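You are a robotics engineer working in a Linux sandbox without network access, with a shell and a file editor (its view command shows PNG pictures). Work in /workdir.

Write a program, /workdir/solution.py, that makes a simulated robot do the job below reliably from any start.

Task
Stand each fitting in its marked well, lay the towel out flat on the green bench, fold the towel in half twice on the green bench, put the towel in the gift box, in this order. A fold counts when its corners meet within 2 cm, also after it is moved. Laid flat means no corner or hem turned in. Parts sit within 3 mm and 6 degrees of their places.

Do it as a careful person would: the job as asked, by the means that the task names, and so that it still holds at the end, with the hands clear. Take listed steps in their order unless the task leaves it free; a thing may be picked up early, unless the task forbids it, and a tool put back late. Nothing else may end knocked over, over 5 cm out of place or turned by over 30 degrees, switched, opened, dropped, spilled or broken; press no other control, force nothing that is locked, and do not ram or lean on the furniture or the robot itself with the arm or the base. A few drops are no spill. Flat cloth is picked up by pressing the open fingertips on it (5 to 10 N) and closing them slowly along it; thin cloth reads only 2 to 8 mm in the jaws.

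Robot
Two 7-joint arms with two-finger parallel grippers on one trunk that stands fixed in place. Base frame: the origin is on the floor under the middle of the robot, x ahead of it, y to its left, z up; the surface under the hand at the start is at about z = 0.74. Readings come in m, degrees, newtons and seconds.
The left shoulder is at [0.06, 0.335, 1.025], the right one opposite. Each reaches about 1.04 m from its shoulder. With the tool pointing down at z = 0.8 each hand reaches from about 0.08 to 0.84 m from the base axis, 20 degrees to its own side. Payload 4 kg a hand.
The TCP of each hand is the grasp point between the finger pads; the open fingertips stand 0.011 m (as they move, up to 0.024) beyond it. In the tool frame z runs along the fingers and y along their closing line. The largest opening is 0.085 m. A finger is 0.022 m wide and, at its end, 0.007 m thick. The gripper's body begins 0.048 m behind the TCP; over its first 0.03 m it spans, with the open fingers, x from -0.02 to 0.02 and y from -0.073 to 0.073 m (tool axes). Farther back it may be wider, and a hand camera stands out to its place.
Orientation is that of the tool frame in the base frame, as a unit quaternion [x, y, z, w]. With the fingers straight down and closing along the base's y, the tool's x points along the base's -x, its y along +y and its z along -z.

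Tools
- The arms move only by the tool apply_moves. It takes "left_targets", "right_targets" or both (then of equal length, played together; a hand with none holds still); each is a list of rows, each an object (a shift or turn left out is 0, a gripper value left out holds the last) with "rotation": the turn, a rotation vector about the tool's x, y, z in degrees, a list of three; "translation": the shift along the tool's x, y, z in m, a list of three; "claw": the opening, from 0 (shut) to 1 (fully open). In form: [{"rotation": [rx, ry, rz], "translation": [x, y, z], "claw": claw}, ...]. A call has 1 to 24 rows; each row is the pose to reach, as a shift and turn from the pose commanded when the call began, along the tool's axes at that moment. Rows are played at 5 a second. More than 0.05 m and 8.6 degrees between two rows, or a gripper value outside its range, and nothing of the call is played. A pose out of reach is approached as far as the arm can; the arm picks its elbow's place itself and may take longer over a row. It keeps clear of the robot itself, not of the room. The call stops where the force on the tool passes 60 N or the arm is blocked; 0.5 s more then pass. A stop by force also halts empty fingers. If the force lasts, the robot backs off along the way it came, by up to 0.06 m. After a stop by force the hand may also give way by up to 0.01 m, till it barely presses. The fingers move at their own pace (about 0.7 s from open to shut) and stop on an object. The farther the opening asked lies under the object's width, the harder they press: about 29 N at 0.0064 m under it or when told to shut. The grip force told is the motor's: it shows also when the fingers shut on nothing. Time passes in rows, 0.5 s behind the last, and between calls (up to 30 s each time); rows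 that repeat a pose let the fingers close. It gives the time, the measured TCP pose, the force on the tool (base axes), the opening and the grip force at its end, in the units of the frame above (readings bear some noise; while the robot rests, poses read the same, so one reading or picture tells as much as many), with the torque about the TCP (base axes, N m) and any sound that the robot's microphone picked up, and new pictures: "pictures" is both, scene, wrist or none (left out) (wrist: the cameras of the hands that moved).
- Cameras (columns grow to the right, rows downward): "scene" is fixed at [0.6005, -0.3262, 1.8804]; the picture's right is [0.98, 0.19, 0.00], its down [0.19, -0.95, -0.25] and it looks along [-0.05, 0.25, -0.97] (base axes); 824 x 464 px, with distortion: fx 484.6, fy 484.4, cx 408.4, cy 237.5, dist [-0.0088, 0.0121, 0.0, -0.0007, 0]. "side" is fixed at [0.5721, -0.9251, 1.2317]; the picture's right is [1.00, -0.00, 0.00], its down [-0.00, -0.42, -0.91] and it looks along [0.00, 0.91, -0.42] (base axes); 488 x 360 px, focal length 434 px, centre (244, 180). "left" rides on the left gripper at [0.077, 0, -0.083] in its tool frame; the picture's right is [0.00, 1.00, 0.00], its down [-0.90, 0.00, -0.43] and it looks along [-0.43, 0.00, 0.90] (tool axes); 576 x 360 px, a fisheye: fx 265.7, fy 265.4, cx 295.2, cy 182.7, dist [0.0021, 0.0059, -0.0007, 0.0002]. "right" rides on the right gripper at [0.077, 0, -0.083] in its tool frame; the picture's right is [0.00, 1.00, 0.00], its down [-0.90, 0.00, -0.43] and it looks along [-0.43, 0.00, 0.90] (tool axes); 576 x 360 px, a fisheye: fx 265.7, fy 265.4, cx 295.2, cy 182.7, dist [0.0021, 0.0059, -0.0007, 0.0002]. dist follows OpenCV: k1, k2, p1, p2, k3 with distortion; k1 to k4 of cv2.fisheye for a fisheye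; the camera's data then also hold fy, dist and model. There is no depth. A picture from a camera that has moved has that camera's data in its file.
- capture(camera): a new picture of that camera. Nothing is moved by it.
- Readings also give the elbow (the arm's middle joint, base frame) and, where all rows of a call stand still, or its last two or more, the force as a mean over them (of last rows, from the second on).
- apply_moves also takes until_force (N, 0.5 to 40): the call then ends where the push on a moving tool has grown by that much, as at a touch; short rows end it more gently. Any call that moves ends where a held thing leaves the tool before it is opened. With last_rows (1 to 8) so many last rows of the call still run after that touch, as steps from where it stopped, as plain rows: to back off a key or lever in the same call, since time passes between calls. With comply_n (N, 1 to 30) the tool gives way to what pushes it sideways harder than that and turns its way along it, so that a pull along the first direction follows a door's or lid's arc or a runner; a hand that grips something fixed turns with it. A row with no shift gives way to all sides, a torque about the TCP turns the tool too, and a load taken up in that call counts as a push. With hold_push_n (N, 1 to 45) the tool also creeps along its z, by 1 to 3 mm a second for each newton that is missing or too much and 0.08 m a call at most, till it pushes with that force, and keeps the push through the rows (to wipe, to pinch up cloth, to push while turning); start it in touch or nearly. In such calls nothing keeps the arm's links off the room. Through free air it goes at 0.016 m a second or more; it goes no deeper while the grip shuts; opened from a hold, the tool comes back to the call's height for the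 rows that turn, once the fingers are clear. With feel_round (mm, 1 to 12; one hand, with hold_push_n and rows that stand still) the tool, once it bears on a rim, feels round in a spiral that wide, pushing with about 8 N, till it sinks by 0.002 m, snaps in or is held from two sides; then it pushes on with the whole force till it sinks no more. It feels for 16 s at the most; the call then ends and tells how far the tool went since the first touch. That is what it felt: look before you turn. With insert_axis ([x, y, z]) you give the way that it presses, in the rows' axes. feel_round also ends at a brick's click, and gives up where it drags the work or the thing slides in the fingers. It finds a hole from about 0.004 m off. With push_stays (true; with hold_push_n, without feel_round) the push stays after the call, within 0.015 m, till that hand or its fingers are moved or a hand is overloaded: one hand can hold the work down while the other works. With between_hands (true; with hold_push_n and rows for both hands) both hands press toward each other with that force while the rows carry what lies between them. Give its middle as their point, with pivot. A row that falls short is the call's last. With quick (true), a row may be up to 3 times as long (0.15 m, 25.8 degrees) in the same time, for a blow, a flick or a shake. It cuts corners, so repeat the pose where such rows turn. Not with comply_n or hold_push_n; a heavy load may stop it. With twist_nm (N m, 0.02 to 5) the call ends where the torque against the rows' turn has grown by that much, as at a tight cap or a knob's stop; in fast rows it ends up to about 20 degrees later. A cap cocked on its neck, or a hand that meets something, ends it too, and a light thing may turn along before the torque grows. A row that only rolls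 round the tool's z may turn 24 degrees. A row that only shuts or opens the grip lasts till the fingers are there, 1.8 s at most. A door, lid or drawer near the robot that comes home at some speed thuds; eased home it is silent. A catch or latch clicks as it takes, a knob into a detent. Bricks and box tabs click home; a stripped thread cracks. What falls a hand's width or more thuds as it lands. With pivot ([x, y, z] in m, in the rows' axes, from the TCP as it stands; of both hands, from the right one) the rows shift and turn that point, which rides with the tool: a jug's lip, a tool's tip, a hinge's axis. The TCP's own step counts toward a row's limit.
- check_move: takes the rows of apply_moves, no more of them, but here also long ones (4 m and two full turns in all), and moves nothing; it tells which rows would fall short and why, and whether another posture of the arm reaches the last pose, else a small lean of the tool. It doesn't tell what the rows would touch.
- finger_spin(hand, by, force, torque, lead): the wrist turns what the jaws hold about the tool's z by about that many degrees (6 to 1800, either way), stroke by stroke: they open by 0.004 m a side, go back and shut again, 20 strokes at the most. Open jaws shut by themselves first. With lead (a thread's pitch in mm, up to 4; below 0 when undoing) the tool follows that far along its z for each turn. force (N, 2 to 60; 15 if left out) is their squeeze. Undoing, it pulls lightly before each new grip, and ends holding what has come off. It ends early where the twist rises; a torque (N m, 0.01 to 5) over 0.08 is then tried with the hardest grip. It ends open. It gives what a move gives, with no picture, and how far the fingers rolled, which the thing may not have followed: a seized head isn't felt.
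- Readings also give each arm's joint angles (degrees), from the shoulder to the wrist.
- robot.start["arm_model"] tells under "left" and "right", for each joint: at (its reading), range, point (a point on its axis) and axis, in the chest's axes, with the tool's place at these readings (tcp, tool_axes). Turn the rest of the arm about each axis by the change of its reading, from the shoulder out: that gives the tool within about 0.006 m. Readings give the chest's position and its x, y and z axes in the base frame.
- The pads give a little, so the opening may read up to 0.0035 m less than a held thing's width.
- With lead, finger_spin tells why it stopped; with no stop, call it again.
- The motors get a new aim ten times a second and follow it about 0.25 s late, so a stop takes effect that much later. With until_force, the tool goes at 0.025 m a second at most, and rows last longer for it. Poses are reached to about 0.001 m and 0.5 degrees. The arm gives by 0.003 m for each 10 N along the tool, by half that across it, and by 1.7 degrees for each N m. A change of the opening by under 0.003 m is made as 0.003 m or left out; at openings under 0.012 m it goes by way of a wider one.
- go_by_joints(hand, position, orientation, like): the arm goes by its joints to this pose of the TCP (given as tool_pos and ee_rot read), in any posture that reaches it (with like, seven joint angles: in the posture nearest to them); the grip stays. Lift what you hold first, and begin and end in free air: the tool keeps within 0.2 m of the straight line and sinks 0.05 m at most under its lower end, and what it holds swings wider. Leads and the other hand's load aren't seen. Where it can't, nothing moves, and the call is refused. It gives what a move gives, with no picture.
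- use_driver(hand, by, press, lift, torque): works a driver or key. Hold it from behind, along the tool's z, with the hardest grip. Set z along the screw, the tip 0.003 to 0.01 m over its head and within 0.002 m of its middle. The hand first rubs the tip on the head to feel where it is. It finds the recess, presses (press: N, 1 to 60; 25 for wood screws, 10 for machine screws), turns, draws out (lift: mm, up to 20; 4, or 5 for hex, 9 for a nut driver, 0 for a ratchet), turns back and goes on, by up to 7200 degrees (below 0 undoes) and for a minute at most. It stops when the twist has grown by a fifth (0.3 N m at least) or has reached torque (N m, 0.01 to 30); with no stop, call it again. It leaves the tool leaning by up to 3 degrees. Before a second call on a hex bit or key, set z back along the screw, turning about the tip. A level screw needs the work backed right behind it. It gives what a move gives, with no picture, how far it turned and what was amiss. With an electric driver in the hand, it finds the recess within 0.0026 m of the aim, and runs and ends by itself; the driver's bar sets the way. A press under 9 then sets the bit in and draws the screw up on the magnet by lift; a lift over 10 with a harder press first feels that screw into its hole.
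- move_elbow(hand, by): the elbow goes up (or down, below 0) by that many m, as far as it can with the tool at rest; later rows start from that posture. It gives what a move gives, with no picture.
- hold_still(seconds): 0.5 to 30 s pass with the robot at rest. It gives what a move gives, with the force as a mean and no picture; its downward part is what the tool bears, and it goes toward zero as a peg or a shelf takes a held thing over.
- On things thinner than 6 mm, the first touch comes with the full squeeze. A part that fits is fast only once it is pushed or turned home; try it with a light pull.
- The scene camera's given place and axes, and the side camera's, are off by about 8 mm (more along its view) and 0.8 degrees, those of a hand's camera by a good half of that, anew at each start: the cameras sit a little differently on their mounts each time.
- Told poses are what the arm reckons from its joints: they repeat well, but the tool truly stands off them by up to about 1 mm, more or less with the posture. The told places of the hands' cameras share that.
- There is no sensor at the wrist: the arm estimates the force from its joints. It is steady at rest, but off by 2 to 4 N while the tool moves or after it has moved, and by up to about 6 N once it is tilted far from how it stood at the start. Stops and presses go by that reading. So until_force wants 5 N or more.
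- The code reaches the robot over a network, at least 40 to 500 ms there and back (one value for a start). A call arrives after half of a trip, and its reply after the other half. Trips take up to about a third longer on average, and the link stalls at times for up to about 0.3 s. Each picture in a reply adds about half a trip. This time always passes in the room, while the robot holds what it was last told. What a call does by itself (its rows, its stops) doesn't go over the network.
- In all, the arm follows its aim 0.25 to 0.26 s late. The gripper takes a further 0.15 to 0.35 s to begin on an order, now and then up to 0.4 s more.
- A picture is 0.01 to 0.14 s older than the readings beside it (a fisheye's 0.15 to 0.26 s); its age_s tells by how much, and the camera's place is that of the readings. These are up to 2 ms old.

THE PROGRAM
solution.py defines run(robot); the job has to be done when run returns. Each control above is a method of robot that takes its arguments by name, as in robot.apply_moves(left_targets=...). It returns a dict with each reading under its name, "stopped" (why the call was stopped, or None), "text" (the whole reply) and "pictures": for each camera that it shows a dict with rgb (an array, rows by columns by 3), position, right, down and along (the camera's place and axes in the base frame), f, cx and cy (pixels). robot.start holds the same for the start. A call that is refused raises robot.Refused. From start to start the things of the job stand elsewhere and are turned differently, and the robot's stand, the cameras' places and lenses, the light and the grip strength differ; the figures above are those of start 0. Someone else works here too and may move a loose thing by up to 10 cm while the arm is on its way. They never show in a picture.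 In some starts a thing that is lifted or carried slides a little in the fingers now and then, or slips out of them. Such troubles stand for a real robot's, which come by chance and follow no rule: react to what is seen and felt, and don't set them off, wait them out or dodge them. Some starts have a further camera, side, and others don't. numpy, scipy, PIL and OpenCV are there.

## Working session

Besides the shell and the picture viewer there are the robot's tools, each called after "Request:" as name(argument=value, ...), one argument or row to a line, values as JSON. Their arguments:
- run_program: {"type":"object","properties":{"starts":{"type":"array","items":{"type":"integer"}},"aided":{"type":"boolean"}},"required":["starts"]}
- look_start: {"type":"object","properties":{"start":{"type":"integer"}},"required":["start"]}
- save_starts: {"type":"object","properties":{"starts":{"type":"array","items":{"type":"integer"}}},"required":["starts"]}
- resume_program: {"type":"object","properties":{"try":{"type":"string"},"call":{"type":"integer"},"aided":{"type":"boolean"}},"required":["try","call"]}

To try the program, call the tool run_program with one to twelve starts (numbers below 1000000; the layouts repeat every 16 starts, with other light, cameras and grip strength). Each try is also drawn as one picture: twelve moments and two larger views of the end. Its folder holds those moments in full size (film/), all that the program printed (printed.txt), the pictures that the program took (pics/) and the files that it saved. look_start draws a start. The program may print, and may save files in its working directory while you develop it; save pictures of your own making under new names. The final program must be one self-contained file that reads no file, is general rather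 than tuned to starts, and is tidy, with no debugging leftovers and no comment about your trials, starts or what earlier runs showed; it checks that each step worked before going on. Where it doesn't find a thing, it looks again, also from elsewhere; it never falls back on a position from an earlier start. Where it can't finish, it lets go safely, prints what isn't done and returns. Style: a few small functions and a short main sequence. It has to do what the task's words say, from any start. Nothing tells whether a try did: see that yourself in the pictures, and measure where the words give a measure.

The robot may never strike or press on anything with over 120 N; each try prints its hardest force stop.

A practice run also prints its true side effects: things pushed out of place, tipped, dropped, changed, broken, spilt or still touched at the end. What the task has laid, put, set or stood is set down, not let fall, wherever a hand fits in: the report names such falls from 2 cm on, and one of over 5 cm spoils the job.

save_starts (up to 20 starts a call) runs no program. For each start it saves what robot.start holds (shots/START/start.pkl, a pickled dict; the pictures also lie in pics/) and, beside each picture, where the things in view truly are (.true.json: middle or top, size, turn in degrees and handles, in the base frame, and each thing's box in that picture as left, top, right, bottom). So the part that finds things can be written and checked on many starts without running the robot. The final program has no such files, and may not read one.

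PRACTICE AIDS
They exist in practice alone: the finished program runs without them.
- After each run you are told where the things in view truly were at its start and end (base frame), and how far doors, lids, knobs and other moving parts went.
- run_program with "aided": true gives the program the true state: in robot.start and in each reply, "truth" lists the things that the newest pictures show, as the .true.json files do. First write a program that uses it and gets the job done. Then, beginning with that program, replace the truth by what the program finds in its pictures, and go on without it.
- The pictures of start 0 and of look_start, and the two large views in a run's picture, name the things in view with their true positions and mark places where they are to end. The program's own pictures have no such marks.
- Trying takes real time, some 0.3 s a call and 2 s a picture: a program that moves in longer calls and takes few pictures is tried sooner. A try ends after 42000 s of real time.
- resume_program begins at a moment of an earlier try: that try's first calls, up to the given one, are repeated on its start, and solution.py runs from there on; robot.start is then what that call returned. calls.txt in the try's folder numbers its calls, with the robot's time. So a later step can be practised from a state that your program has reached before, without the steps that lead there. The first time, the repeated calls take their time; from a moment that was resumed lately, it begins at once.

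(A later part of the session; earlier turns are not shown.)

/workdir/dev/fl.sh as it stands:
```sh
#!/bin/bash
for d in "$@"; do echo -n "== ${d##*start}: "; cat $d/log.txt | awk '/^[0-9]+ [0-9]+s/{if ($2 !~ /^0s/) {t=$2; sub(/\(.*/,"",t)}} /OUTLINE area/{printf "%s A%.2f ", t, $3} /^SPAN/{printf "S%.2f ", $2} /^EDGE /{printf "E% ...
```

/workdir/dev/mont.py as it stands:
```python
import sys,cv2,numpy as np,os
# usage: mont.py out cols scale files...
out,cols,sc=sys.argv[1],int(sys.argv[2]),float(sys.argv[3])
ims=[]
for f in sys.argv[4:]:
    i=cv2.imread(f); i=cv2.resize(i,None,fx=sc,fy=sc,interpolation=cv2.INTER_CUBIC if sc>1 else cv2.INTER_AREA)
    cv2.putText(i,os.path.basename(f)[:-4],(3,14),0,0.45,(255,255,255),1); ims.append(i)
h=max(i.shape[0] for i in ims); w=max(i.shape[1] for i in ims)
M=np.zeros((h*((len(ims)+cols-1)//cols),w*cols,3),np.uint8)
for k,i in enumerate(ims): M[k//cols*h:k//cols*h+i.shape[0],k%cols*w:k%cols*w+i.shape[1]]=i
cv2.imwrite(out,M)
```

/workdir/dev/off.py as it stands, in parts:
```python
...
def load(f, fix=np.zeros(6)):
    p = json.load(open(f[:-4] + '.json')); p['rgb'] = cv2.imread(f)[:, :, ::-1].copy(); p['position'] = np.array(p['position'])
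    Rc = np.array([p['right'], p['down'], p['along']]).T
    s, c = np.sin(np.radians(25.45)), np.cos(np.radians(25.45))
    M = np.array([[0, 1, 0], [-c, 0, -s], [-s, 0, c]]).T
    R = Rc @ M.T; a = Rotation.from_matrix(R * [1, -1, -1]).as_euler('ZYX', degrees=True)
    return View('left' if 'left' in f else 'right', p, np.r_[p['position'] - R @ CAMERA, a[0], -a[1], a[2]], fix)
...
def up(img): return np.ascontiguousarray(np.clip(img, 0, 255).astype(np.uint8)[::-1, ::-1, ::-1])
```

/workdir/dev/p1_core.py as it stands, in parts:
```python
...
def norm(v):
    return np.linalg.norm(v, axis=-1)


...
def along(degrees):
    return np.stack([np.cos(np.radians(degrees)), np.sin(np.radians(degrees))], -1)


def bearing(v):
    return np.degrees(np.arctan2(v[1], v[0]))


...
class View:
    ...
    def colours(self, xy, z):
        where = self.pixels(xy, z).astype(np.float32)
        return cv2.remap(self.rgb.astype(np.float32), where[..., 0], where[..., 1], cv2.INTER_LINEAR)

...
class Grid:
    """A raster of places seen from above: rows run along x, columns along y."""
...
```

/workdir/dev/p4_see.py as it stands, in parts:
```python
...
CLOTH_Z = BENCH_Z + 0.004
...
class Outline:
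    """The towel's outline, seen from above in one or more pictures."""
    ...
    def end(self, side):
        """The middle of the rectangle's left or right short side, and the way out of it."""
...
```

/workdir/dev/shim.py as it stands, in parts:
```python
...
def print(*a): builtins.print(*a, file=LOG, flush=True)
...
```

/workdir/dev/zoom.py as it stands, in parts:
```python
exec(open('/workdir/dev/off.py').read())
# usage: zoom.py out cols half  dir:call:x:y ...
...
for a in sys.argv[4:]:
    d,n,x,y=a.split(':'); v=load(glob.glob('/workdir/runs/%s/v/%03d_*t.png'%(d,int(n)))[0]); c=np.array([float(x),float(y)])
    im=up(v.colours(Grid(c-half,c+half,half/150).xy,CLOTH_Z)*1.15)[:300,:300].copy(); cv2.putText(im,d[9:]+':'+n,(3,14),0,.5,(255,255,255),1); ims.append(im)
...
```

```bash
cd /workdir/runs; bash ../dev/fl.sh 022_*; python3 /tmp/g1.py 022_*
```

```text
== 51: [the plug didn't get into its] [the plug wasn't picked up] [the strainer wasn't picked u] [the strainer wasn't picked u] [the strainer wasn't picked u] [the strainer wasn't picked u] [the strainer wasn't picked u] [the strainer wasn't picked u] [the strainer wasn't picked u] [the strainer wasn't picked u] [the strainer wasn't picked u] [the strainer wasn't picked u] [the strainer wasn't picked u] [the strainer wasn't picked u] [the strainer wasn't picked u] [the strainer wasn't picked u] [the strainer wasn't picked u] [the strainer wasn't picked u] 362s
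== 63: [that isn't the plug] [that isn't the plug] <fit 106> 234s A0.20 tip S0.23 S0.39 S0.38 412s A0.55 EF(0.39) c tip 475s A0.95 ET(0.39) c c 540s A0.98 <flat 255> 583s A0.50 <fold1 273> 617s A0.27 <fold2 289> 662s A0.28 682s A0.27 RESULT True 689s
== 64: <fit 94> 183s A0.19 tip S0.26 S0.23 S0.38 S0.40 371s A0.56 EF(0.35) c c 434s A0.92 ET(0.39) c c 492s A0.98 EF(0.40) c c 556s A0.99 <flat 281> [a hand was stopped on its wa] 582s A0.99 <flat 298> 630s A0.52 <fold1 317> 662s A0.27 <fold2 333> 706s A0.27 726s A0.27 RESULT True 730s
== 65: <fit 92> 187s A0.19 tip S0.16 S0.18 S0.22 S0.22 [a move would leave an arm no] 421s A0.26 tip S0.26 S0.38 S0.40 567s A0.58 EF(0.36) c c 624s A0.96 <flat 328> 668s A0.51 <fold1 347> 699s A0.27 <fold2 362> 758s A0.28 798s A0.28 RESULT False 807s A0.27 815s A0.28 855s A0.23 tip S0.45 974s A0.43 976s
== 66: <fit 97> 190s A0.19 tip S0.21 S0.43 315s A0.54 EF(0.39) c tip 373s A0.92 ET(0.39) c c 429s A1.00 <flat 225> 468s A0.51 <fold1 243> 498s A0.27 <fold2 258> 545s A0.28 564s A0.27 RESULT True 566s
== 67: <fit 93> 201s A0.18 tip S0.19 S0.26 S0.41 365s A0.54 tip S0.40 S0.37 481s A0.57 EF(0.38) c tip 543s A0.87 ET(0.39) c c 604s A0.97 <flat 297> 650s A0.50 <fold1 316> 682s A0.27 <fold2 332> 728s A0.27 748s A0.27 RESULT True 752s
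== 68: <fit 95> 188s A0.20 tip S0.17 S0.30 S0.39 368s A0.55 EF(0.39) tip c 434s A0.94 EF(0.39) c c 495s A0.99 <flat 251> 539s A0.50 <fold1 269> 568s A0.27 <fold2 284> 612s A0.28 632s A0.28 RESULT False 643s A0.27 651s A0.27 690s A0.21 tip S0.19 S0.33 S0.32 S0.30 893s A0.38 EF(0.37) c c 958s A0.99 <flat 488> 1002s A0.51 <fold1 507> 1033s A0.27 <fold2 522> 1076s A0.28 1096s A0.27 RESULT True 1102s
== 69: <fit 94> 188s A0.23 tip S0.45 263s A0.54 tip S0.44 S0.39 379s A0.60 EF(0.37) c tip 444s A0.88 ET(0.39) c c 498s A0.99 EF(0.40) c [the pinch took no cloth] 523s A0.98 EF(0.40) c [the pinch took no cloth] 546s A0.96 EF(0.36) c c 610s A0.99 <flat 305> 653s A0.50 <fold1 323> 681s A0.26 <fold2 338> 724s A0.26 743s A0.26 RESULT True 746s
== 70: <fit 95> 194s A0.20 tip S0.28 S0.36 315s A0.41 EF(0.37) tip c 374s A0.61 tip S0.45 449s A0.41 EF(0.35) c tip 510s A0.92 ET(0.29) c c 573s A0.92 EF(0.40) c c 633s A0.97 ET(0.33) c c 690s A0.95 EF(0.39) c c 751s A0.98 <flat 364> 794s A0.50 <fold1 383> 828s A0.27 <fold2 399> 868s A0.28 886s A0.27 RESULT True 889s
== 71: [that isn't the plug] [that isn't the plug] [that isn't the plug] [the plug didn't get into its] [that isn't the plug] [the hook wasn't picked up] <fit 146> 278s A0.20 tip S0.44 356s A0.45 EF(0.35) c tip 410s A0.86 ET(0.39) c c 467s A0.98 <flat 238> 509s A0.51 <fold1 256> 539s A0.26 <fold2 272> 579s A0.27 598s A0.26 RESULT True 601s
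== 72: <fit 91> 212s A0.22 tip S0.44 294s A0.43 EF(0.35) c tip 368s A0.80 ET(0.39) c c 431s A0.98 <flat 185> 477s A0.50 <fold1 203> 510s A0.27 <fold2 218> 564s A0.28 587s A0.27 RESULT True 592s
== 73: <fit 100> 195s A0.19 tip S0.22 S0.36 S0.37 365s A0.54 EF(0.38) c tip 430s A0.91 ET(0.39) c c 489s A0.97 <flat 250> 536s A0.49 <fold1 269> 569s A0.27 <fold2 285> 613s A0.28 632s A0.27 RESULT True 636s
022_start63 flat len near 396 far 389 wid r 273 l 273 skew -18 -11
    f1 over r   6 l  -3  out r  -4 l  -1  z [ 3. 13. 15.  3.] moved [[4.0, -2.0], [-1.0, 0.0]]
    fold2  lat   7   0   6  len  -4   3 -16  z  0  5 11 21 max 20
    laid   lat   6  -1  11  len  -2  10 -12  z  0  5 11 18 max 25
    end    lat   6  -2  10  len  -1   7 -11  z  0  5 10 18 max 22
022_start64 flat len near 392 far 397 wid r 264 l 274 skew 6 1
    f1 over r  -1 l   9  out r   7 l -11  z [ 3. 21.  9.  3.] moved [[10.0, 3.0], [-5.0, 2.0]]
    fold2  lat   1  -4  -6  len   7   8  -5  z  0  9 16 25 max 14
    laid   lat   1  -3   2  len  16  15   2  z  0  3 10 22 max 16
    end    lat   0  -3   1  len  13  12   3  z  0  2 10 22 max 13
022_start65 flat len near 363 far 399 wid r 267 l 276 skew 39 4
    f1 over r   9 l -18  out r -15 l -13  z [ 3. 15.  9.  3.] moved [[-3.0, -3.0], [-6.0, -4.0]]
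    fold2  lat  11 -13  12  len -14  -4  -8  z  0  8 13 17 max 26
    laid   lat  11 -12  13  len  -2  10   6  z  0  7 10 16 max 26
    end    lat  10 -13  13  len  -1   6   6  z  0  7  9 17 max 26
022_start66 flat len near 393 far 393 wid r 272 l 276 skew -3 -3
    f1 over r   1 l   3  out r  -0 l  -7  z [ 3. 12. 16.  3.] moved [[8.0, 0.0], [-4.0, 1.0]]
    fold2  lat   2  -4  -8  len   1   5  -3  z  0  6 14 22 max 11
    laid   lat  -3  -3  -2  len   4  12   3  z  0  5 11 20 max 12
    end    lat  -2  -3  -3  len   5  12   5  z  0  5 11 20 max 12
022_start67 flat len near 396 far 387 wid r 268 l 271 skew -16 -7
    f1 over r   7 l   1  out r  -4 l  -9  z [ 3. 12. 15.  3.] moved [[3.0, -4.0], [1.0, 0.0]]
    fold2  lat   7  -4  -1  len  -4  -5 -22  z  0  7 13 22 max 22
    laid   lat  -7  -9   0  len  14  12  -8  z  0  0 17 22 max 23
    end    lat  -8  -9   0  len   9   9  -7  z  0  0 18 24 max 18
022_start68 flat len near 393 far 395 wid r 268 l 274 skew 23 22
    f1 over r   1 l  -1  out r   3 l  -5  z [ 3. 13. 19.  3.] moved [[7.0, 0.0], [-4.0, 2.0]]
    fold2  lat   1  -5  -1  len   4  11  -2  z  0  6 11 18 max 14
    laid   lat   0  -7   8  len  12  18   0  z  0  4 10 17 max 23
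    end    lat   0  -8   8  len  10  10   0  z  0  4 10 25 max 19
022_start69 flat len near 389 far 395 wid r 273 l 271 skew -1 -7
    f1 over r   2 l   9  out r   3 l -12  z [ 3. 12. 18.  3.] moved [[7.0, -3.0], [-4.0, -3.0]]
    fold2  lat   1  -1  -6  len   3   1 -13  z  0  6 12 20 max 17
    laid   lat   2   6   4  len  12  13   1  z  0  4 10 20 max 14
    end    lat   2   6   5  len  12  13   2  z  0  4 10 20 max 14
022_start70 flat len near 391 far 398 wid r 272 l 267 skew 7 0
    f1 over r  -2 l   1  out r   2 l -11  z [ 3.  8. 10.  3.] moved [[6.0, -4.0], [2.0, -6.0]]
    fold2  lat  -2  -8  -8  len   2   7  -6  z  0  5 10 19 max 13
    laid   lat  -1  -4   2  len  13  21   6  z  0  3  6 18 max 21
    end    lat  -2  -5   2  len  11  14   5  z  0  1  7 24 max 15
022_start71 flat len near 397 far 387 wid r 267 l 273 skew -10 0
    f1 over r   5 l   5  out r  -3 l  -8  z [ 7. 13. 14.  3.] moved [[7.0, -1.0], [2.0, 1.0]]
    fold2  lat   5  -1  -3  len  -2 -13 -25  z  0  6 10 18 max 25
    laid   lat  -6  -7  -7  len   6   0 -14  z  0  4 10 21 max 20
    end    lat  -6  -7  -6  len   3   2 -12  z  0  4 10 21 max 15
022_start72 flat len near 393 far 392 wid r 265 l 273 skew -4 -3
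    f1 over r  -1 l   1  out r   2 l  -9  z [ 7. 13. 13.  3.] moved [[14.0, 1.0], [0.0, 0.0]]
    fold2  lat   0  -4  -1  len   2  -9 -24  z  0  6 11 18 max 26
    laid   lat -10  -8   0  len  14   8  -9  z  0  1 10 17 max 25
    end    lat  -8  -8   1  len   6   6  -9  z  2  0 19 23 max 17
022_start73 flat len near 395 far 391 wid r 267 l 270 skew -8 -4
    f1 over r   2 l  -3  out r  -3 l  -7  z [ 3. 12. 11.  3.] moved [[10.0, 2.0], [0.0, -1.0]]
    fold2  lat   2  -5   3  len  -4 -13 -29  z  0  6 14 20 max 29
    laid   lat  -5  -7   6  len  18  14  -7  z  0  2 14 18 max 27
    end    lat  -6  -7   6  len  13  13  -7  z  0  2 14 19 max 24
```

```bash
cd /workdir/runs; sed -n 30,100p 022_start51/log.txt | cut -c1-150; tail -12 022_start51/log.txt | cut -c1-150; cat 022_start51/printed.txt
```

```text
27 76s(4) grip_head<pick_fitting R 0.5359 -0.2445 0.8129 h11 t35 r1 w42.1 F-0,-0,-0  
28 78s(6) grip_head<pick_fitting R 0.5357 -0.2442 0.7817 h11 t35 r-0 w42.1 F0,-1,0  
29 79s(2) grip_head<pick_fitting R 0.5361 -0.2441 0.7815 h11 t35 r-0 w42.1 F-0,-1,0  
30 81s(5) grip_head<pick_fitting R 0.5361 -0.2441 0.7815 h11 t35 r-0 w15.7 F-0,-0,0  
31 83s(5) pick_fitting<stand_fitting R 0.5358 -0.2451 0.8281 h10 t35 r0 w15.7 F0,-0,-1  
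32 87s(14) stand_fitting<stand_fittings R 0.2796 -0.2934 0.8262 h117 t35 r-0 w15.7 F-3,-1,1  
33 88s(4) look<stand_fitting R 0.2797 -0.2933 0.8263 h117 t35 r-0 w15.7 F-3,-1,1  PIC
34 89s(2) lift<stand_fitting R 0.2801 -0.2938 0.8280 h117 t35 r-0 w15.7 F-2,0,1  
35 95s(16) stand_fitting<stand_fittings R 0.5364 -0.2450 0.8115 h11 t35 r-0 w15.7 F-0,0,-0  
36 96s(3) stand_fitting<stand_fittings R 0.5352 -0.2448 0.7938 h11 t35 r-0 w15.7 F0,-0,0  
37 98s(5) stand_fitting<stand_fittings R 0.5364 -0.2444 0.7813 h11 t35 r-0 w15.7 F-0,0,2  
38 98s(2) let_go<stand_fitting R 0.5364 -0.2444 0.7801 h10 t35 r0 w24.3 F1,-0,0  
39 100s(2) lift<let_go R 0.5358 -0.2446 0.8407 h10 t35 r0 w24.3 F0,0,-0  
40 102s(5) travel<look_at R 0.2990 -0.1760 0.9920 h34 t25 r-0 w84.8 F-2,0,-0  
41 103s(3) look<look_at R 0.2998 -0.1763 0.9916 h33 t25 r0 w84.8 F-1,0,-0  PIC
BOX [ 0.2962 -0.1532 -6.2914]
MISHAP the plug didn't get into its well
42 105s(6) travel<look_at R 0.3998 -0.3155 0.9922 h3 t25 r-0 w84.8 F-1,-1,-2  
43 106s(4) look<look_at R 0.3997 -0.3155 0.9923 h3 t25 r-0 w84.8 F-1,-1,-1  PIC
KNOWN plug [array([ 0.5446, -0.247 ]), array([ 0.5729, -0.0272])]
44 110s(9) travel<pick_fitting R 0.5770 -0.0241 0.8071 h30 t45 r-0 w84.8 F-1,-1,-0  
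45 111s(3) look<pick_fitting R 0.5769 -0.0246 0.8074 h31 t45 r-0 w84.8 F-1,-1,-0  PIC
KNOWN plug []
MISHAP the plug wasn't picked up
46 115s(10) travel<park R 0.4183 -0.3609 1.0729 h0 t10 r0 w84.8 F0,0,-1  
47 118s(8) go_by_joints<set_posture R 0.4160 -0.3599 1.0727 h0 t10 r0 w84.8 F-1,-0,0  
48 120s(5) travel<look_at L 0.4965 0.1814 0.9917 h-20 t25 r0 w85.3 F-3,0,-1  
49 121s(3) look<look_at L 0.4967 0.1819 0.9924 h-20 t25 r0 w85.3 F-4,0,-0  PIC
KNOWN plug [array([ 0.5445, -0.2362]), array([ 0.5761, -0.0173])]
50 124s(5) travel<park L 0.3395 0.3593 1.1032 h-0 t0 r0 w85.3 F-4,0,1  
51 127s(9) travel<pick_fitting R 0.5298 -0.2397 0.8075 h12 t35 r-0 w84.8 F-0,-1,-0  
52 128s(4) look<pick_fitting R 0.5293 -0.2401 0.8071 h11 t35 r0 w84.8 F-0,-0,-0  PIC
KNOWN plug [array([ 0.5457, -0.2433]), array([ 0.5754, -0.0223]), array([0.5812, 0.0188])]
53 130s(5) grip_head<pick_fitting R 0.5356 -0.2458 0.8117 h11 t35 r-0 w42.1 F-0,1,0  
54 132s(5) grip_head<pick_fitting R 0.5367 -0.2449 0.7824 h11 t35 r0 w42.1 F0,-1,1  
55 133s(2) grip_head<pick_fitting R 0.5353 -0.2448 0.7814 h12 t35 r0 w42.1 F-0,0,1  
56 135s(6) grip_head<pick_fitting R 0.5358 -0.2449 0.7819 h12 t35 r-0 w15.7 F-1,-0,1  
57 136s(6) pick_fitting<stand_fitting R 0.5357 -0.2459 0.8282 h12 t35 r0 w15.7 F-1,-1,-1  
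58 142s(19) stand_fitting<stand_fittings R 0.2381 -0.3248 0.8272 h-168 t35 r-0 w15.7 F-0,1,-1  
59 144s(8) stand_fitting<stand_fittings R 0.2425 -0.2005 0.8279 h-144 t35 r0 w15.7 F-2,1,-1  
60 145s(5) look<stand_fitting R 0.2427 -0.2009 0.8279 h-144 t35 r0 w15.7 F-2,1,-1  PIC
61 146s(5) stand_fitting<stand_fittings R 0.2034 -0.2276 0.8280 h-144 t35 r0 w15.7 F-1,1,-1  
62 147s(4) seat_fitting<stand_fitting R 0.2027 -0.2286 0.7984 h-144 t35 r0 w15.7 F-1,0,0  
63 148s(3) seat_fitting<stand_fitting R 0.2030 -0.2271 0.7977 h-144 t35 r-0 w15.7 F-1,-0,-0  
64 150s(7) seat_fitting<stand_fitting R 0.2035 -0.2280 0.7846 h-144 t35 r-0 w15.7 F0,0,3  
65 152s(5) let_go<stand_fitting R 0.2033 -0.2281 0.7836 h-144 t35 r-0 w24.3 F-1,1,0  
66 152s(3) lift<let_go R 0.2027 -0.2283 0.8441 h-144 t34 r-0 w24.3 F-0,-0,-1  
67 158s(16) travel<look_at R 0.5308 -0.1896 0.9731 h39 t26 r-0 w84.8 F-0,0,-0  
68 159s(4) travel<look_at R 0.5719 -0.1845 0.9896 h16 t25 r0 w84.8 F-0,-0,-0  
69 162s(8) go_by_joints<set_posture R 0.5699 -0.1855 0.9918 h16 t25 r0 w84.8 F-1,0,-1  
70 163s(4) look<look_at R 0.5701 -0.1855 0.9918 h16 t25 r0 w84.8 F-1,0,-1  PIC
KNOWN strainer [array([ 0.577 , -0.0201])]
71 166s(7) travel<pick_fitting R 0.5641 -0.0284 0.8074 h31 t35 r0 w84.8 F-1,-1,1  
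72 166s(3) look<pick_fitting R 0.5642 -0.0285 0.8079 h31 t35 r0 w84.8 F-1,-1,1  PIC
KNOWN strainer []
MISHAP the strainer wasn't picked up
73 170s(11) travel<look_at R 0.3996 -0.3150 0.9920 h3 t25 r-0 w84.8 F-0,1,-0  
74 172s(5) look<look_at R 0.3983 -0.3148 0.9924 h3 t25 r-0 w84.8 F-0,1,-1  PIC
KNOWN strainer [array([ 0.5731, -0.0258])]
75 175s(10) travel<pick_fitting R 0.5603 -0.0339 0.8064 h31 t34 r-0 w84.8 F-0,-0,-0  
76 176s(4) look<pick_fitting R 0.5600 -0.0344 0.8070 h31 t35 r-0 w84.8 F0,0,-0  PIC
KNOWN strainer []
MISHAP the strainer wasn't picked up
77 179s(10) travel<park R 0.4156 -0.3614 1.0716 h0 t10 r0 w84.8 F0,0,-0  
78 182s(8) travel<look_at L 0.4964 0.1837 0.9915 h-19 t25 r0 w85.3 F-3,1,-1  
79 184s(7) look<look_at L 0.4970 0.1828 0.9913 h-19 t25 r0 w85.3 F-2,2,-1  PIC
KNOWN strainer [array([ 0.5753, -0.0169])]
80 186s(7) travel<park L 0.3403 0.3606 1.1038 h-0 t-0 r-0 w85.3 F-1,1,-1  
81 190s(11) travel<pick_fitting R 0.5640 -0.0249 0.8088 h31 t35 r0 w84.8 F-0,1,-0  
82 190s(4) look<pick_fitting R 0.5637 -0.0250 0.8087 h31 t35 r0 w84.8 F-1,1,0  PIC
KNOWN strainer []
152 348s(5) look<look_at R 0.6173 -0.3138 0.9914 h2 t25 r0 w84.8 F0,0,-1  PIC
KNOWN strainer [array([ 0.5795, -0.025 ])]
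153 352s(12) travel<pick_fitting R 0.5661 -0.0347 0.8082 h31 t35 r-0 w84.8 F-0,-0,-1  
154 353s(6) look<pick_fitting R 0.5654 -0.0338 0.8072 h31 t35 r-0 w84.8 F-0,0,-0  PIC
KNOWN strainer []
MISHAP the strainer wasn't picked up
155 357s(10) travel<park R 0.4176 -0.3611 1.0727 h0 t10 r0 w84.8 F-0,1,-0  
156 359s(6) travel<look_at L 0.3127 0.1917 0.9918 h-30 t24 r0 w85.3 F-3,-0,-0  
157 360s(4) look<look_at L 0.3126 0.1919 0.9918 h-30 t25 r-0 w85.3 F-3,-1,-0  PIC
KNOWN strainer []
Not done: fittings in their wells, towel folded and in the box (the strainer isn't in its well)
158 362s(6) travel<park L 0.3391 0.3599 1.1023 h0 t-0 r0 w85.3 F-3,0,-0  
```

```bash
cd /workdir/runs; cat > /tmp/g3.py <<'E'
exec(open('/workdir/dev/off.py').read())
import re
def T(l): return np.array([float(x) for x in re.findall(r'-?\d*\.\d+|-?\d+\.',l.split(']]')[0])]).reshape(4,3)
rows=[]; ims=[]
for d in sys.argv[1:]:
    if not os.path.exists(d+'/fold2.pkl'): continue
    S=pickle.load(open(d+'/fit.pkl','rb')); b=S['bench']; last=None; pics=[]; st={}; hand=None
    for l in open(d+'/log.txt'):
        if l.startswith('      T'): last=T(l)
        if 'PIC' in l and 'look' in l: pics.append(int(l.split()[0]))
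        if 'fold1' in st and re.match(r'\d+ \S+ carry<fold_over',l): hand=[float(x) for x in l.split()[4:6]]
        if l.startswith('STATE'):
            k=l.split()[1]; st[k]=last,pics[-2:]
            if k=='flat': st={k:st[k]}
            if k=='fold2':
                f=st['flat'][0]; near=np.argsort(f[:,0])[:2]; far=np.argsort(f[:,0])[2:]
                two,three=near[np.argsort(f[near,1])]; bb,t=far[np.argsort(f[far,1])]; ids=[bb,two,three,t]
                V=[load(glob.glob(d+'/v/%03d_*t.png'%n)[0],S['fix']['left']) for n in st['fold1'][1]]; o=Outline(V,b)
                (L,ow),(R,_)=o.end(1),o.end(-1); ac=along(bearing(ow)-90)
                g=st['fold1'][0][ids,:2]; h=st['fold2'][0][ids,:2]
                def prof(E,w):
                    a,out=(o.line-E)@ac,(o.line-E)@w
                    return [np.median(out[(out>-.04)&(np.abs(a-x)<.008)])*1e3 for x in (-.052,.052)]
                pl,pr=prof(L,ow),prof(R,-ow)
                tl=[(g[i]-L)@ow*1e3 for i in (2,3)]; tr=[(g[i]-R)@-ow*1e3 for i in (0,1)]
                ln=(h-R)@-ow*1e3; lat=(h-R)@ac*1e3
                err=(ln[2]+ln[3]-ln[0]-ln[1])/2
                print(d[:3],d[-2:],'len %.0f'%(norm(L-R)*1e3),'profL',np.round(pl),'profR',np.round(pr),'trueL(3,t)',np.round(tl),'trueR(b,2)',np.round(tr),'after',ln.round(),'err %.0f'%err,'lat',lat.round(), 'ids',ids[0],ids[1])
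                rows.append([err,*pl,*pr,np.mean(tl),np.mean(tr),norm(L-R)*1e3-395])
                G=Grid(o.middle-(.1,.23),o.middle+(.1,.23),.001); im=up(V[0].colours(G.xy,CLOTH_Z)*1.15); cv2.putText(im,d[-2:]+' %.0f'%err,(3,14),0,.5,(255,255,255),1); ims.append(im[:198,:458])
rows=np.array(rows)
for cols in ([2,4],[1,2,3,4],[5,6],[2,4,7]):
    A=np.c_[rows[:,cols],np.ones(len(rows))]; c=np.linalg.lstsq(A,rows[:,0],rcond=None)[0]; print(cols,c.round(2),'sd %.1f of %.1f'%((A@c-rows[:,0]).std(),rows[:,0].std()))
ims+=[ims[0]*0]*(-len(ims)%4); cv2.imwrite('/tmp/o.png',np.vstack([np.hstack(ims[i:i+4]) for i in range(0,len(ims),4)]))
E
python3 /tmp/g3.py 021_* 022_*
```

```text
021 52 len 399 profL [4. 0.] profR [ 3. -1.] trueL(3,t) [-7.  2.] trueR(b,2) [-8. -2.] after [-2.  2.  6. -3.] err 2 lat [70. 52. 64. 62.] ids 3 2
021 53 len 399 profL [ 5. -0.] profR [2. 2.] trueL(3,t) [-14.   4.] trueR(b,2) [-11.  -0.] after [-12.  -2. -18. -21.] err -12 lat [67. 62. 65. 54.] ids 3 2
021 55 len 398 profL [ 3. -1.] profR [1. 2.] trueL(3,t) [-17.  -1.] trueR(b,2) [-4.  3.] after [ -8.  -2.  -8. -18.] err -8 lat [69. 62. 60. 57.] ids 1 0
021 57 len 402 profL [5. 1.] profR [-1.  2.] trueL(3,t) [-10.   3.] trueR(b,2) [-9.  1.] after [-11.  -2.  -9. -18.] err -7 lat [68. 62. 64. 64.] ids 1 0
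021 60 len 392 profL [ 6. -3.] profR [4. 1.] trueL(3,t) [-13.  -3.] trueR(b,2) [ 1. -1.] after [ -2.  -3. -17. -23.] err -17 lat [68. 59. 65. 63.] ids 1 0
021 61 len 401 profL [4. 1.] profR [-1.  4.] trueL(3,t) [-10.   3.] trueR(b,2) [-7.  4.] after [ -4.   5. -11. -18.] err -15 lat [69. 59. 63. 63.] ids 1 0
021 62 len 394 profL [ 7. -1.] profR [4. 1.] trueL(3,t) [-9.  1.] trueR(b,2) [-8. -3.] after [ -8.  -3.  -6. -15.] err -5 lat [69. 65. 65. 61.] ids 0 1
022 63 len 392 profL [ 5. -1.] profR [4. 0.] trueL(3,t) [-4. -3.] trueR(b,2) [ 2. -1.] after [ 9.  6. 12. -6.] err -5 lat [58. 65. 58. 65.] ids 3 2
022 64 len 402 profL [7. 0.] profR [-1.  1.] trueL(3,t) [-8.  2.] trueR(b,2) [-8. -1.] after [-11.  -4.  -3. -16.] err -2 lat [66. 67. 62. 60.] ids 2 3
022 65 len 391 profL [ 6. -0.] profR [8. 1.] trueL(3,t) [-12.   3.] trueR(b,2) [  4. -12.] after [  3. -12.  -0.  -6.] err 2 lat [62. 72. 49. 74.] ids 0 1
022 66 len 396 profL [ 5. -2.] profR [4. 1.] trueL(3,t) [-6.  1.] trueR(b,2) [-3. -3.] after [ 0.  1.  5. -3.] err 0 lat [68. 70. 64. 60.] ids 3 2
022 67 len 390 profL [ 4. -3.] profR [ 5. -1.] trueL(3,t) [-9. -0.] trueR(b,2) [ 1. -3.] after [ -0.  -4.  -5. -22.] err -12 lat [58. 65. 54. 58.] ids 3 2
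022 68 len 395 profL [3. 1.] profR [3. 3.] trueL(3,t) [-10.   3.] trueR(b,2) [-1.  1.] after [ -1.   1. -21. -21.] err -21 lat [61. 69. 51. 60.] ids 2 3
022 68 len 399 profL [ 2. -0.] profR [-1.  1.] trueL(3,t) [-3.  2.] trueR(b,2) [-5. -2.] after [-10.  -6.   1. -12.] err 3 lat [66. 67. 62. 65.] ids 3 2
022 69 len 398 profL [ 6. -0.] profR [2. 2.] trueL(3,t) [-11.   1.] trueR(b,2) [-4. -1.] after [ -6.  -3.  -5. -19.] err -8 lat [66. 67. 65. 60.] ids 3 2
022 70 len 396 profL [7. 0.] profR [-3.  1.] trueL(3,t) [-9.  2.] trueR(b,2) [-2.  0.] after [-1.  1.  6. -7.] err -0 lat [69. 67. 61. 61.] ids 1 0
022 71 len 391 profL [ 5. -3.] profR [ 5. -1.] trueL(3,t) [-11.  -3.] trueR(b,2) [ 1. -2.] after [  4.   2.  -9. -21.] err -18 lat [62. 67. 61. 59.] ids 1 0
022 72 len 395 profL [ 4. -4.] profR [1. 2.] trueL(3,t) [-12.  -3.] trueR(b,2) [-1.  1.] after [  1.   3.  -8. -23.] err -18 lat [65. 65. 61. 65.] ids 1 0
022 73 len 390 profL [ 5. -3.] profR [ 3. -1.] trueL(3,t) [-10.  -4.] trueR(b,2) [ 2. -1.] after [  3.  -1. -10. -26.] err -19 lat [66. 68. 62. 70.] ids 3 2
[2, 4] [ 2.89 -2.6  -2.63] sd 6.5 of 7.7
[1, 2, 3, 4] [ 1.22  2.74 -0.21 -2.58 -8.28] sd 6.2 of 7.7
[5, 6] [ 1.69 -1.34 -3.66] sd 5.4 of 7.7
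[2, 4, 7] [ 1.99 -3.15  0.7  -3.31] sd 6.2 of 7.7
```

```bash
cd /workdir/runs; cat > /tmp/g4.py <<'E'
import pickle,sys,numpy as np
for d in sys.argv[1:]:
    L=pickle.load(open(d+'/log.pkl','rb')); last=None; print(d)
    for n,r in L:
        for t in r.get('truth') or []:
            if t['name']=='gift box' and 'centre' in t:
                v=(t['centre'],t['yaw'])
                if v!=last: print('  ',n,round(r['clock']),v,'prev seen',seen if last else None)
                last=v; seen=n
E
python3 /tmp/g4.py 021_start51 022_start51 022_start65 022_start68; sed -n 1,29p 022_start51/log.txt | cut -c1-130; python3 ../dev/mont.py /tmp/o2.png 3 1.0 022_start51/v/{026_right,033_right,041_right,060_right,072_right,082_right}.png
```

```text
021_start51
   1 6 ([0.345, -0.145, 0.757], -90.0) prev seen None
   26 75 ([0.263, -0.171, 0.757], -102.0) prev seen 25
   33 88 ([0.264, -0.171, 0.757], -102.0) prev seen 32
   36 95 ([0.263, -0.172, 0.757], -102.0) prev seen 35
   41 104 ([0.264, -0.172, 0.757], -102.0) prev seen 40
   46 114 ([0.263, -0.172, 0.757], -102.0) prev seen 45
   51 126 ([0.264, -0.172, 0.757], -102.0) prev seen 50
   63 152 ([0.274, -0.174, 0.757], -102.0) prev seen 62
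   64 158 ([0.322, -0.182, 0.757], -105.0) prev seen 63
   65 162 ([0.359, -0.192, 0.757], -107.0) prev seen 64
   66 164 ([0.36, -0.192, 0.757], -107.0) prev seen 65
022_start51
   1 6 ([0.345, -0.145, 0.757], -90.0) prev seen None
   25 74 ([0.298, -0.151, 0.757], -97.0) prev seen 24
   46 115 ([0.298, -0.152, 0.757], -97.0) prev seen 45
   47 118 ([0.297, -0.152, 0.757], -97.0) prev seen 46
   80 186 ([0.296, -0.152, 0.757], -97.0) prev seen 79
   81 190 ([0.297, -0.152, 0.758], -97.0) prev seen 80
   82 190 ([0.297, -0.152, 0.757], -97.0) prev seen 81
   83 194 ([0.296, -0.152, 0.757], -97.0) prev seen 82
   85 199 ([0.296, -0.153, 0.757], -97.0) prev seen 84
   87 204 ([0.296, -0.152, 0.757], -97.0) prev seen 86
   88 206 ([0.296, -0.153, 0.757], -97.0) prev seen 87
   95 221 ([0.295, -0.153, 0.757], -97.0) prev seen 94
   102 236 ([0.294, -0.153, 0.757], -97.0) prev seen 101
   105 244 ([0.294, -0.154, 0.757], -97.0) prev seen 104
   109 255 ([0.294, -0.153, 0.757], -97.0) prev seen 108
   110 257 ([0.294, -0.154, 0.757], -97.0) prev seen 109
   122 283 ([0.295, -0.154, 0.757], -97.0) prev seen 121
   123 285 ([0.295, -0.154, 0.758], -97.0) prev seen 122
   124 286 ([0.295, -0.154, 0.757], -97.0) prev seen 123
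   125 288 ([0.294, -0.154, 0.757], -97.0) prev seen 124
   126 292 ([0.294, -0.154, 0.758], -97.0) prev seen 125
   127 294 ([0.294, -0.154, 0.757], -97.0) prev seen 126
   134 309 ([0.294, -0.154, 0.758], -97.0) prev seen 133
   135 310 ([0.294, -0.154, 0.757], -97.0) prev seen 134
   148 338 ([0.294, -0.155, 0.758], -97.0) prev seen 147
   149 342 ([0.294, -0.154, 0.757], -97.0) prev seen 148
   151 347 ([0.294, -0.155, 0.757], -97.0) prev seen 150
   153 352 ([0.293, -0.155, 0.757], -97.0) prev seen 152
022_start65
   1 6 ([0.395, -0.195, 0.757], -90.0) prev seen None
   356 692 ([0.391, -0.209, 0.757], -91.0) prev seen 355
   368 712 ([0.391, -0.211, 0.757], -92.0) prev seen 367
022_start68
   1 6 ([0.445, -0.195, 0.757], -90.0) prev seen None
   516 1026 ([0.444, -0.204, 0.757], -91.0) prev seen 515
1 6s(9) survey L 0.4928 0.2165 1.0668 h-14 t23 r-0 w85.3 F-2,0,-0 R 0.4919 -0.1870 1.0647 h14 t23 r0 w85.3 F0,-0,-1  
      T [[.333 .313 .748] [.438 .29 .743] [.534 .273 .743] [.37 .324 .761]] 0.19 0.821
2 6s(3) survey L 0.4899 0.2201 1.0712 h0 t25 r0 w85.3 F-4,0,0 R 0.4904 -0.1805 1.0712 h-0 t25 r0 w85.3 F0,-1,-1  
3 7s(3) look<survey L 0.4903 0.2197 1.0712 h-0 t25 r0 w85.3 F-3,-0,0  PIC
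4 8s(3) look<survey R 0.4904 -0.1805 1.0712 h-0 t25 r0 w85.3 F0,-1,-1  PIC
5 10s(3) travel<look_at R 0.3344 -0.1995 1.0318 h26 t25 r-0 w85.3 F0,-0,0  
6 11s(3) look<look_at R 0.3348 -0.1995 1.0323 h26 t25 r0 w85.3 F-0,-0,0  PIC
7 14s(5) travel<park R 0.4159 -0.3605 1.0724 h0 t10 r0 w85.3 F-1,1,-0  
8 18s(10) travel<look_at L 0.3024 -0.2215 0.8534 h-18 t25 r-0 w85.3 F-3,0,-1  
9 20s(5) look<look_at L 0.3010 -0.2223 0.8519 h-18 t25 r-0 w85.3 F-4,1,-1  PIC
10 23s(7) travel<look_at L 0.3624 -0.1918 0.8538 h-109 t25 r-0 w85.3 F-2,-2,-1  
11 29s(14) go_by_joints<set_posture L 0.3609 -0.1920 0.8516 h-108 t25 r-0 w85.3 F-2,-2,0  
12 29s(5) look<look_at L 0.3611 -0.1920 0.8517 h-108 t25 r0 w85.3 F-2,-2,0  PIC
13 34s(10) travel<park L 0.3399 0.3608 1.1019 h-0 t-0 r-0 w85.3 F-2,1,-0  
14 37s(8) go_by_joints<set_posture L 0.3402 0.3600 1.1037 h-0 t-0 r-0 w85.3 F-3,-0,1  
15 40s(9) travel<look_at R 0.3241 -0.1956 0.8514 h-62 t25 r-0 w85.3 F0,-1,-1  
16 41s(5) look<look_at R 0.3241 -0.1957 0.8514 h-61 t25 r-0 w85.3 F0,-1,-1  PIC
17 45s(9) travel<look_at R 0.3413 -0.2391 0.8623 h19 t5 r0 w85.3 F-1,-0,0  
18 46s(4) look<look_at R 0.3413 -0.2392 0.8622 h19 t5 r0 w85.3 F-1,-1,0  PIC
19 49s(9) travel<look_at R 0.3529 -0.2835 0.8522 h99 t25 r-0 w85.3 F-1,-0,1  
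20 54s(11) go_by_joints<set_posture R 0.3537 -0.2836 0.8522 h99 t25 r0 w85.3 F-2,1,-1  
21 55s(4) look<look_at R 0.3534 -0.2836 0.8520 h99 t25 r0 w85.3 F-2,1,-1  PIC
22 62s(14) travel<look_at R 0.5697 -0.1859 0.9930 h16 t25 r0 w85.3 F-1,-1,0  
23 62s(4) look<look_at R 0.5698 -0.1858 0.9932 h16 t25 r0 w85.3 F-1,-1,0  PIC
KNOWN plug [array([ 0.5447, -0.2431]), array([ 0.576 , -0.0195])]
24 66s(9) travel<pick_fitting R 0.5294 -0.2467 0.8081 h11 t35 r-0 w85.3 F-0,-1,-1  
25 74s(22) go_by_joints<set_posture R 0.5295 -0.2454 0.8074 h11 t35 r-0 w85.3 F-0,-1,-1  
26 75s(4) look<pick_fitting R 0.5295 -0.2456 0.8075 h11 t35 r-0 w85.3 F-0,-1,-1  PIC
KNOWN plug [array([ 0.5454, -0.2423]), array([ 0.5752, -0.0225])]
```

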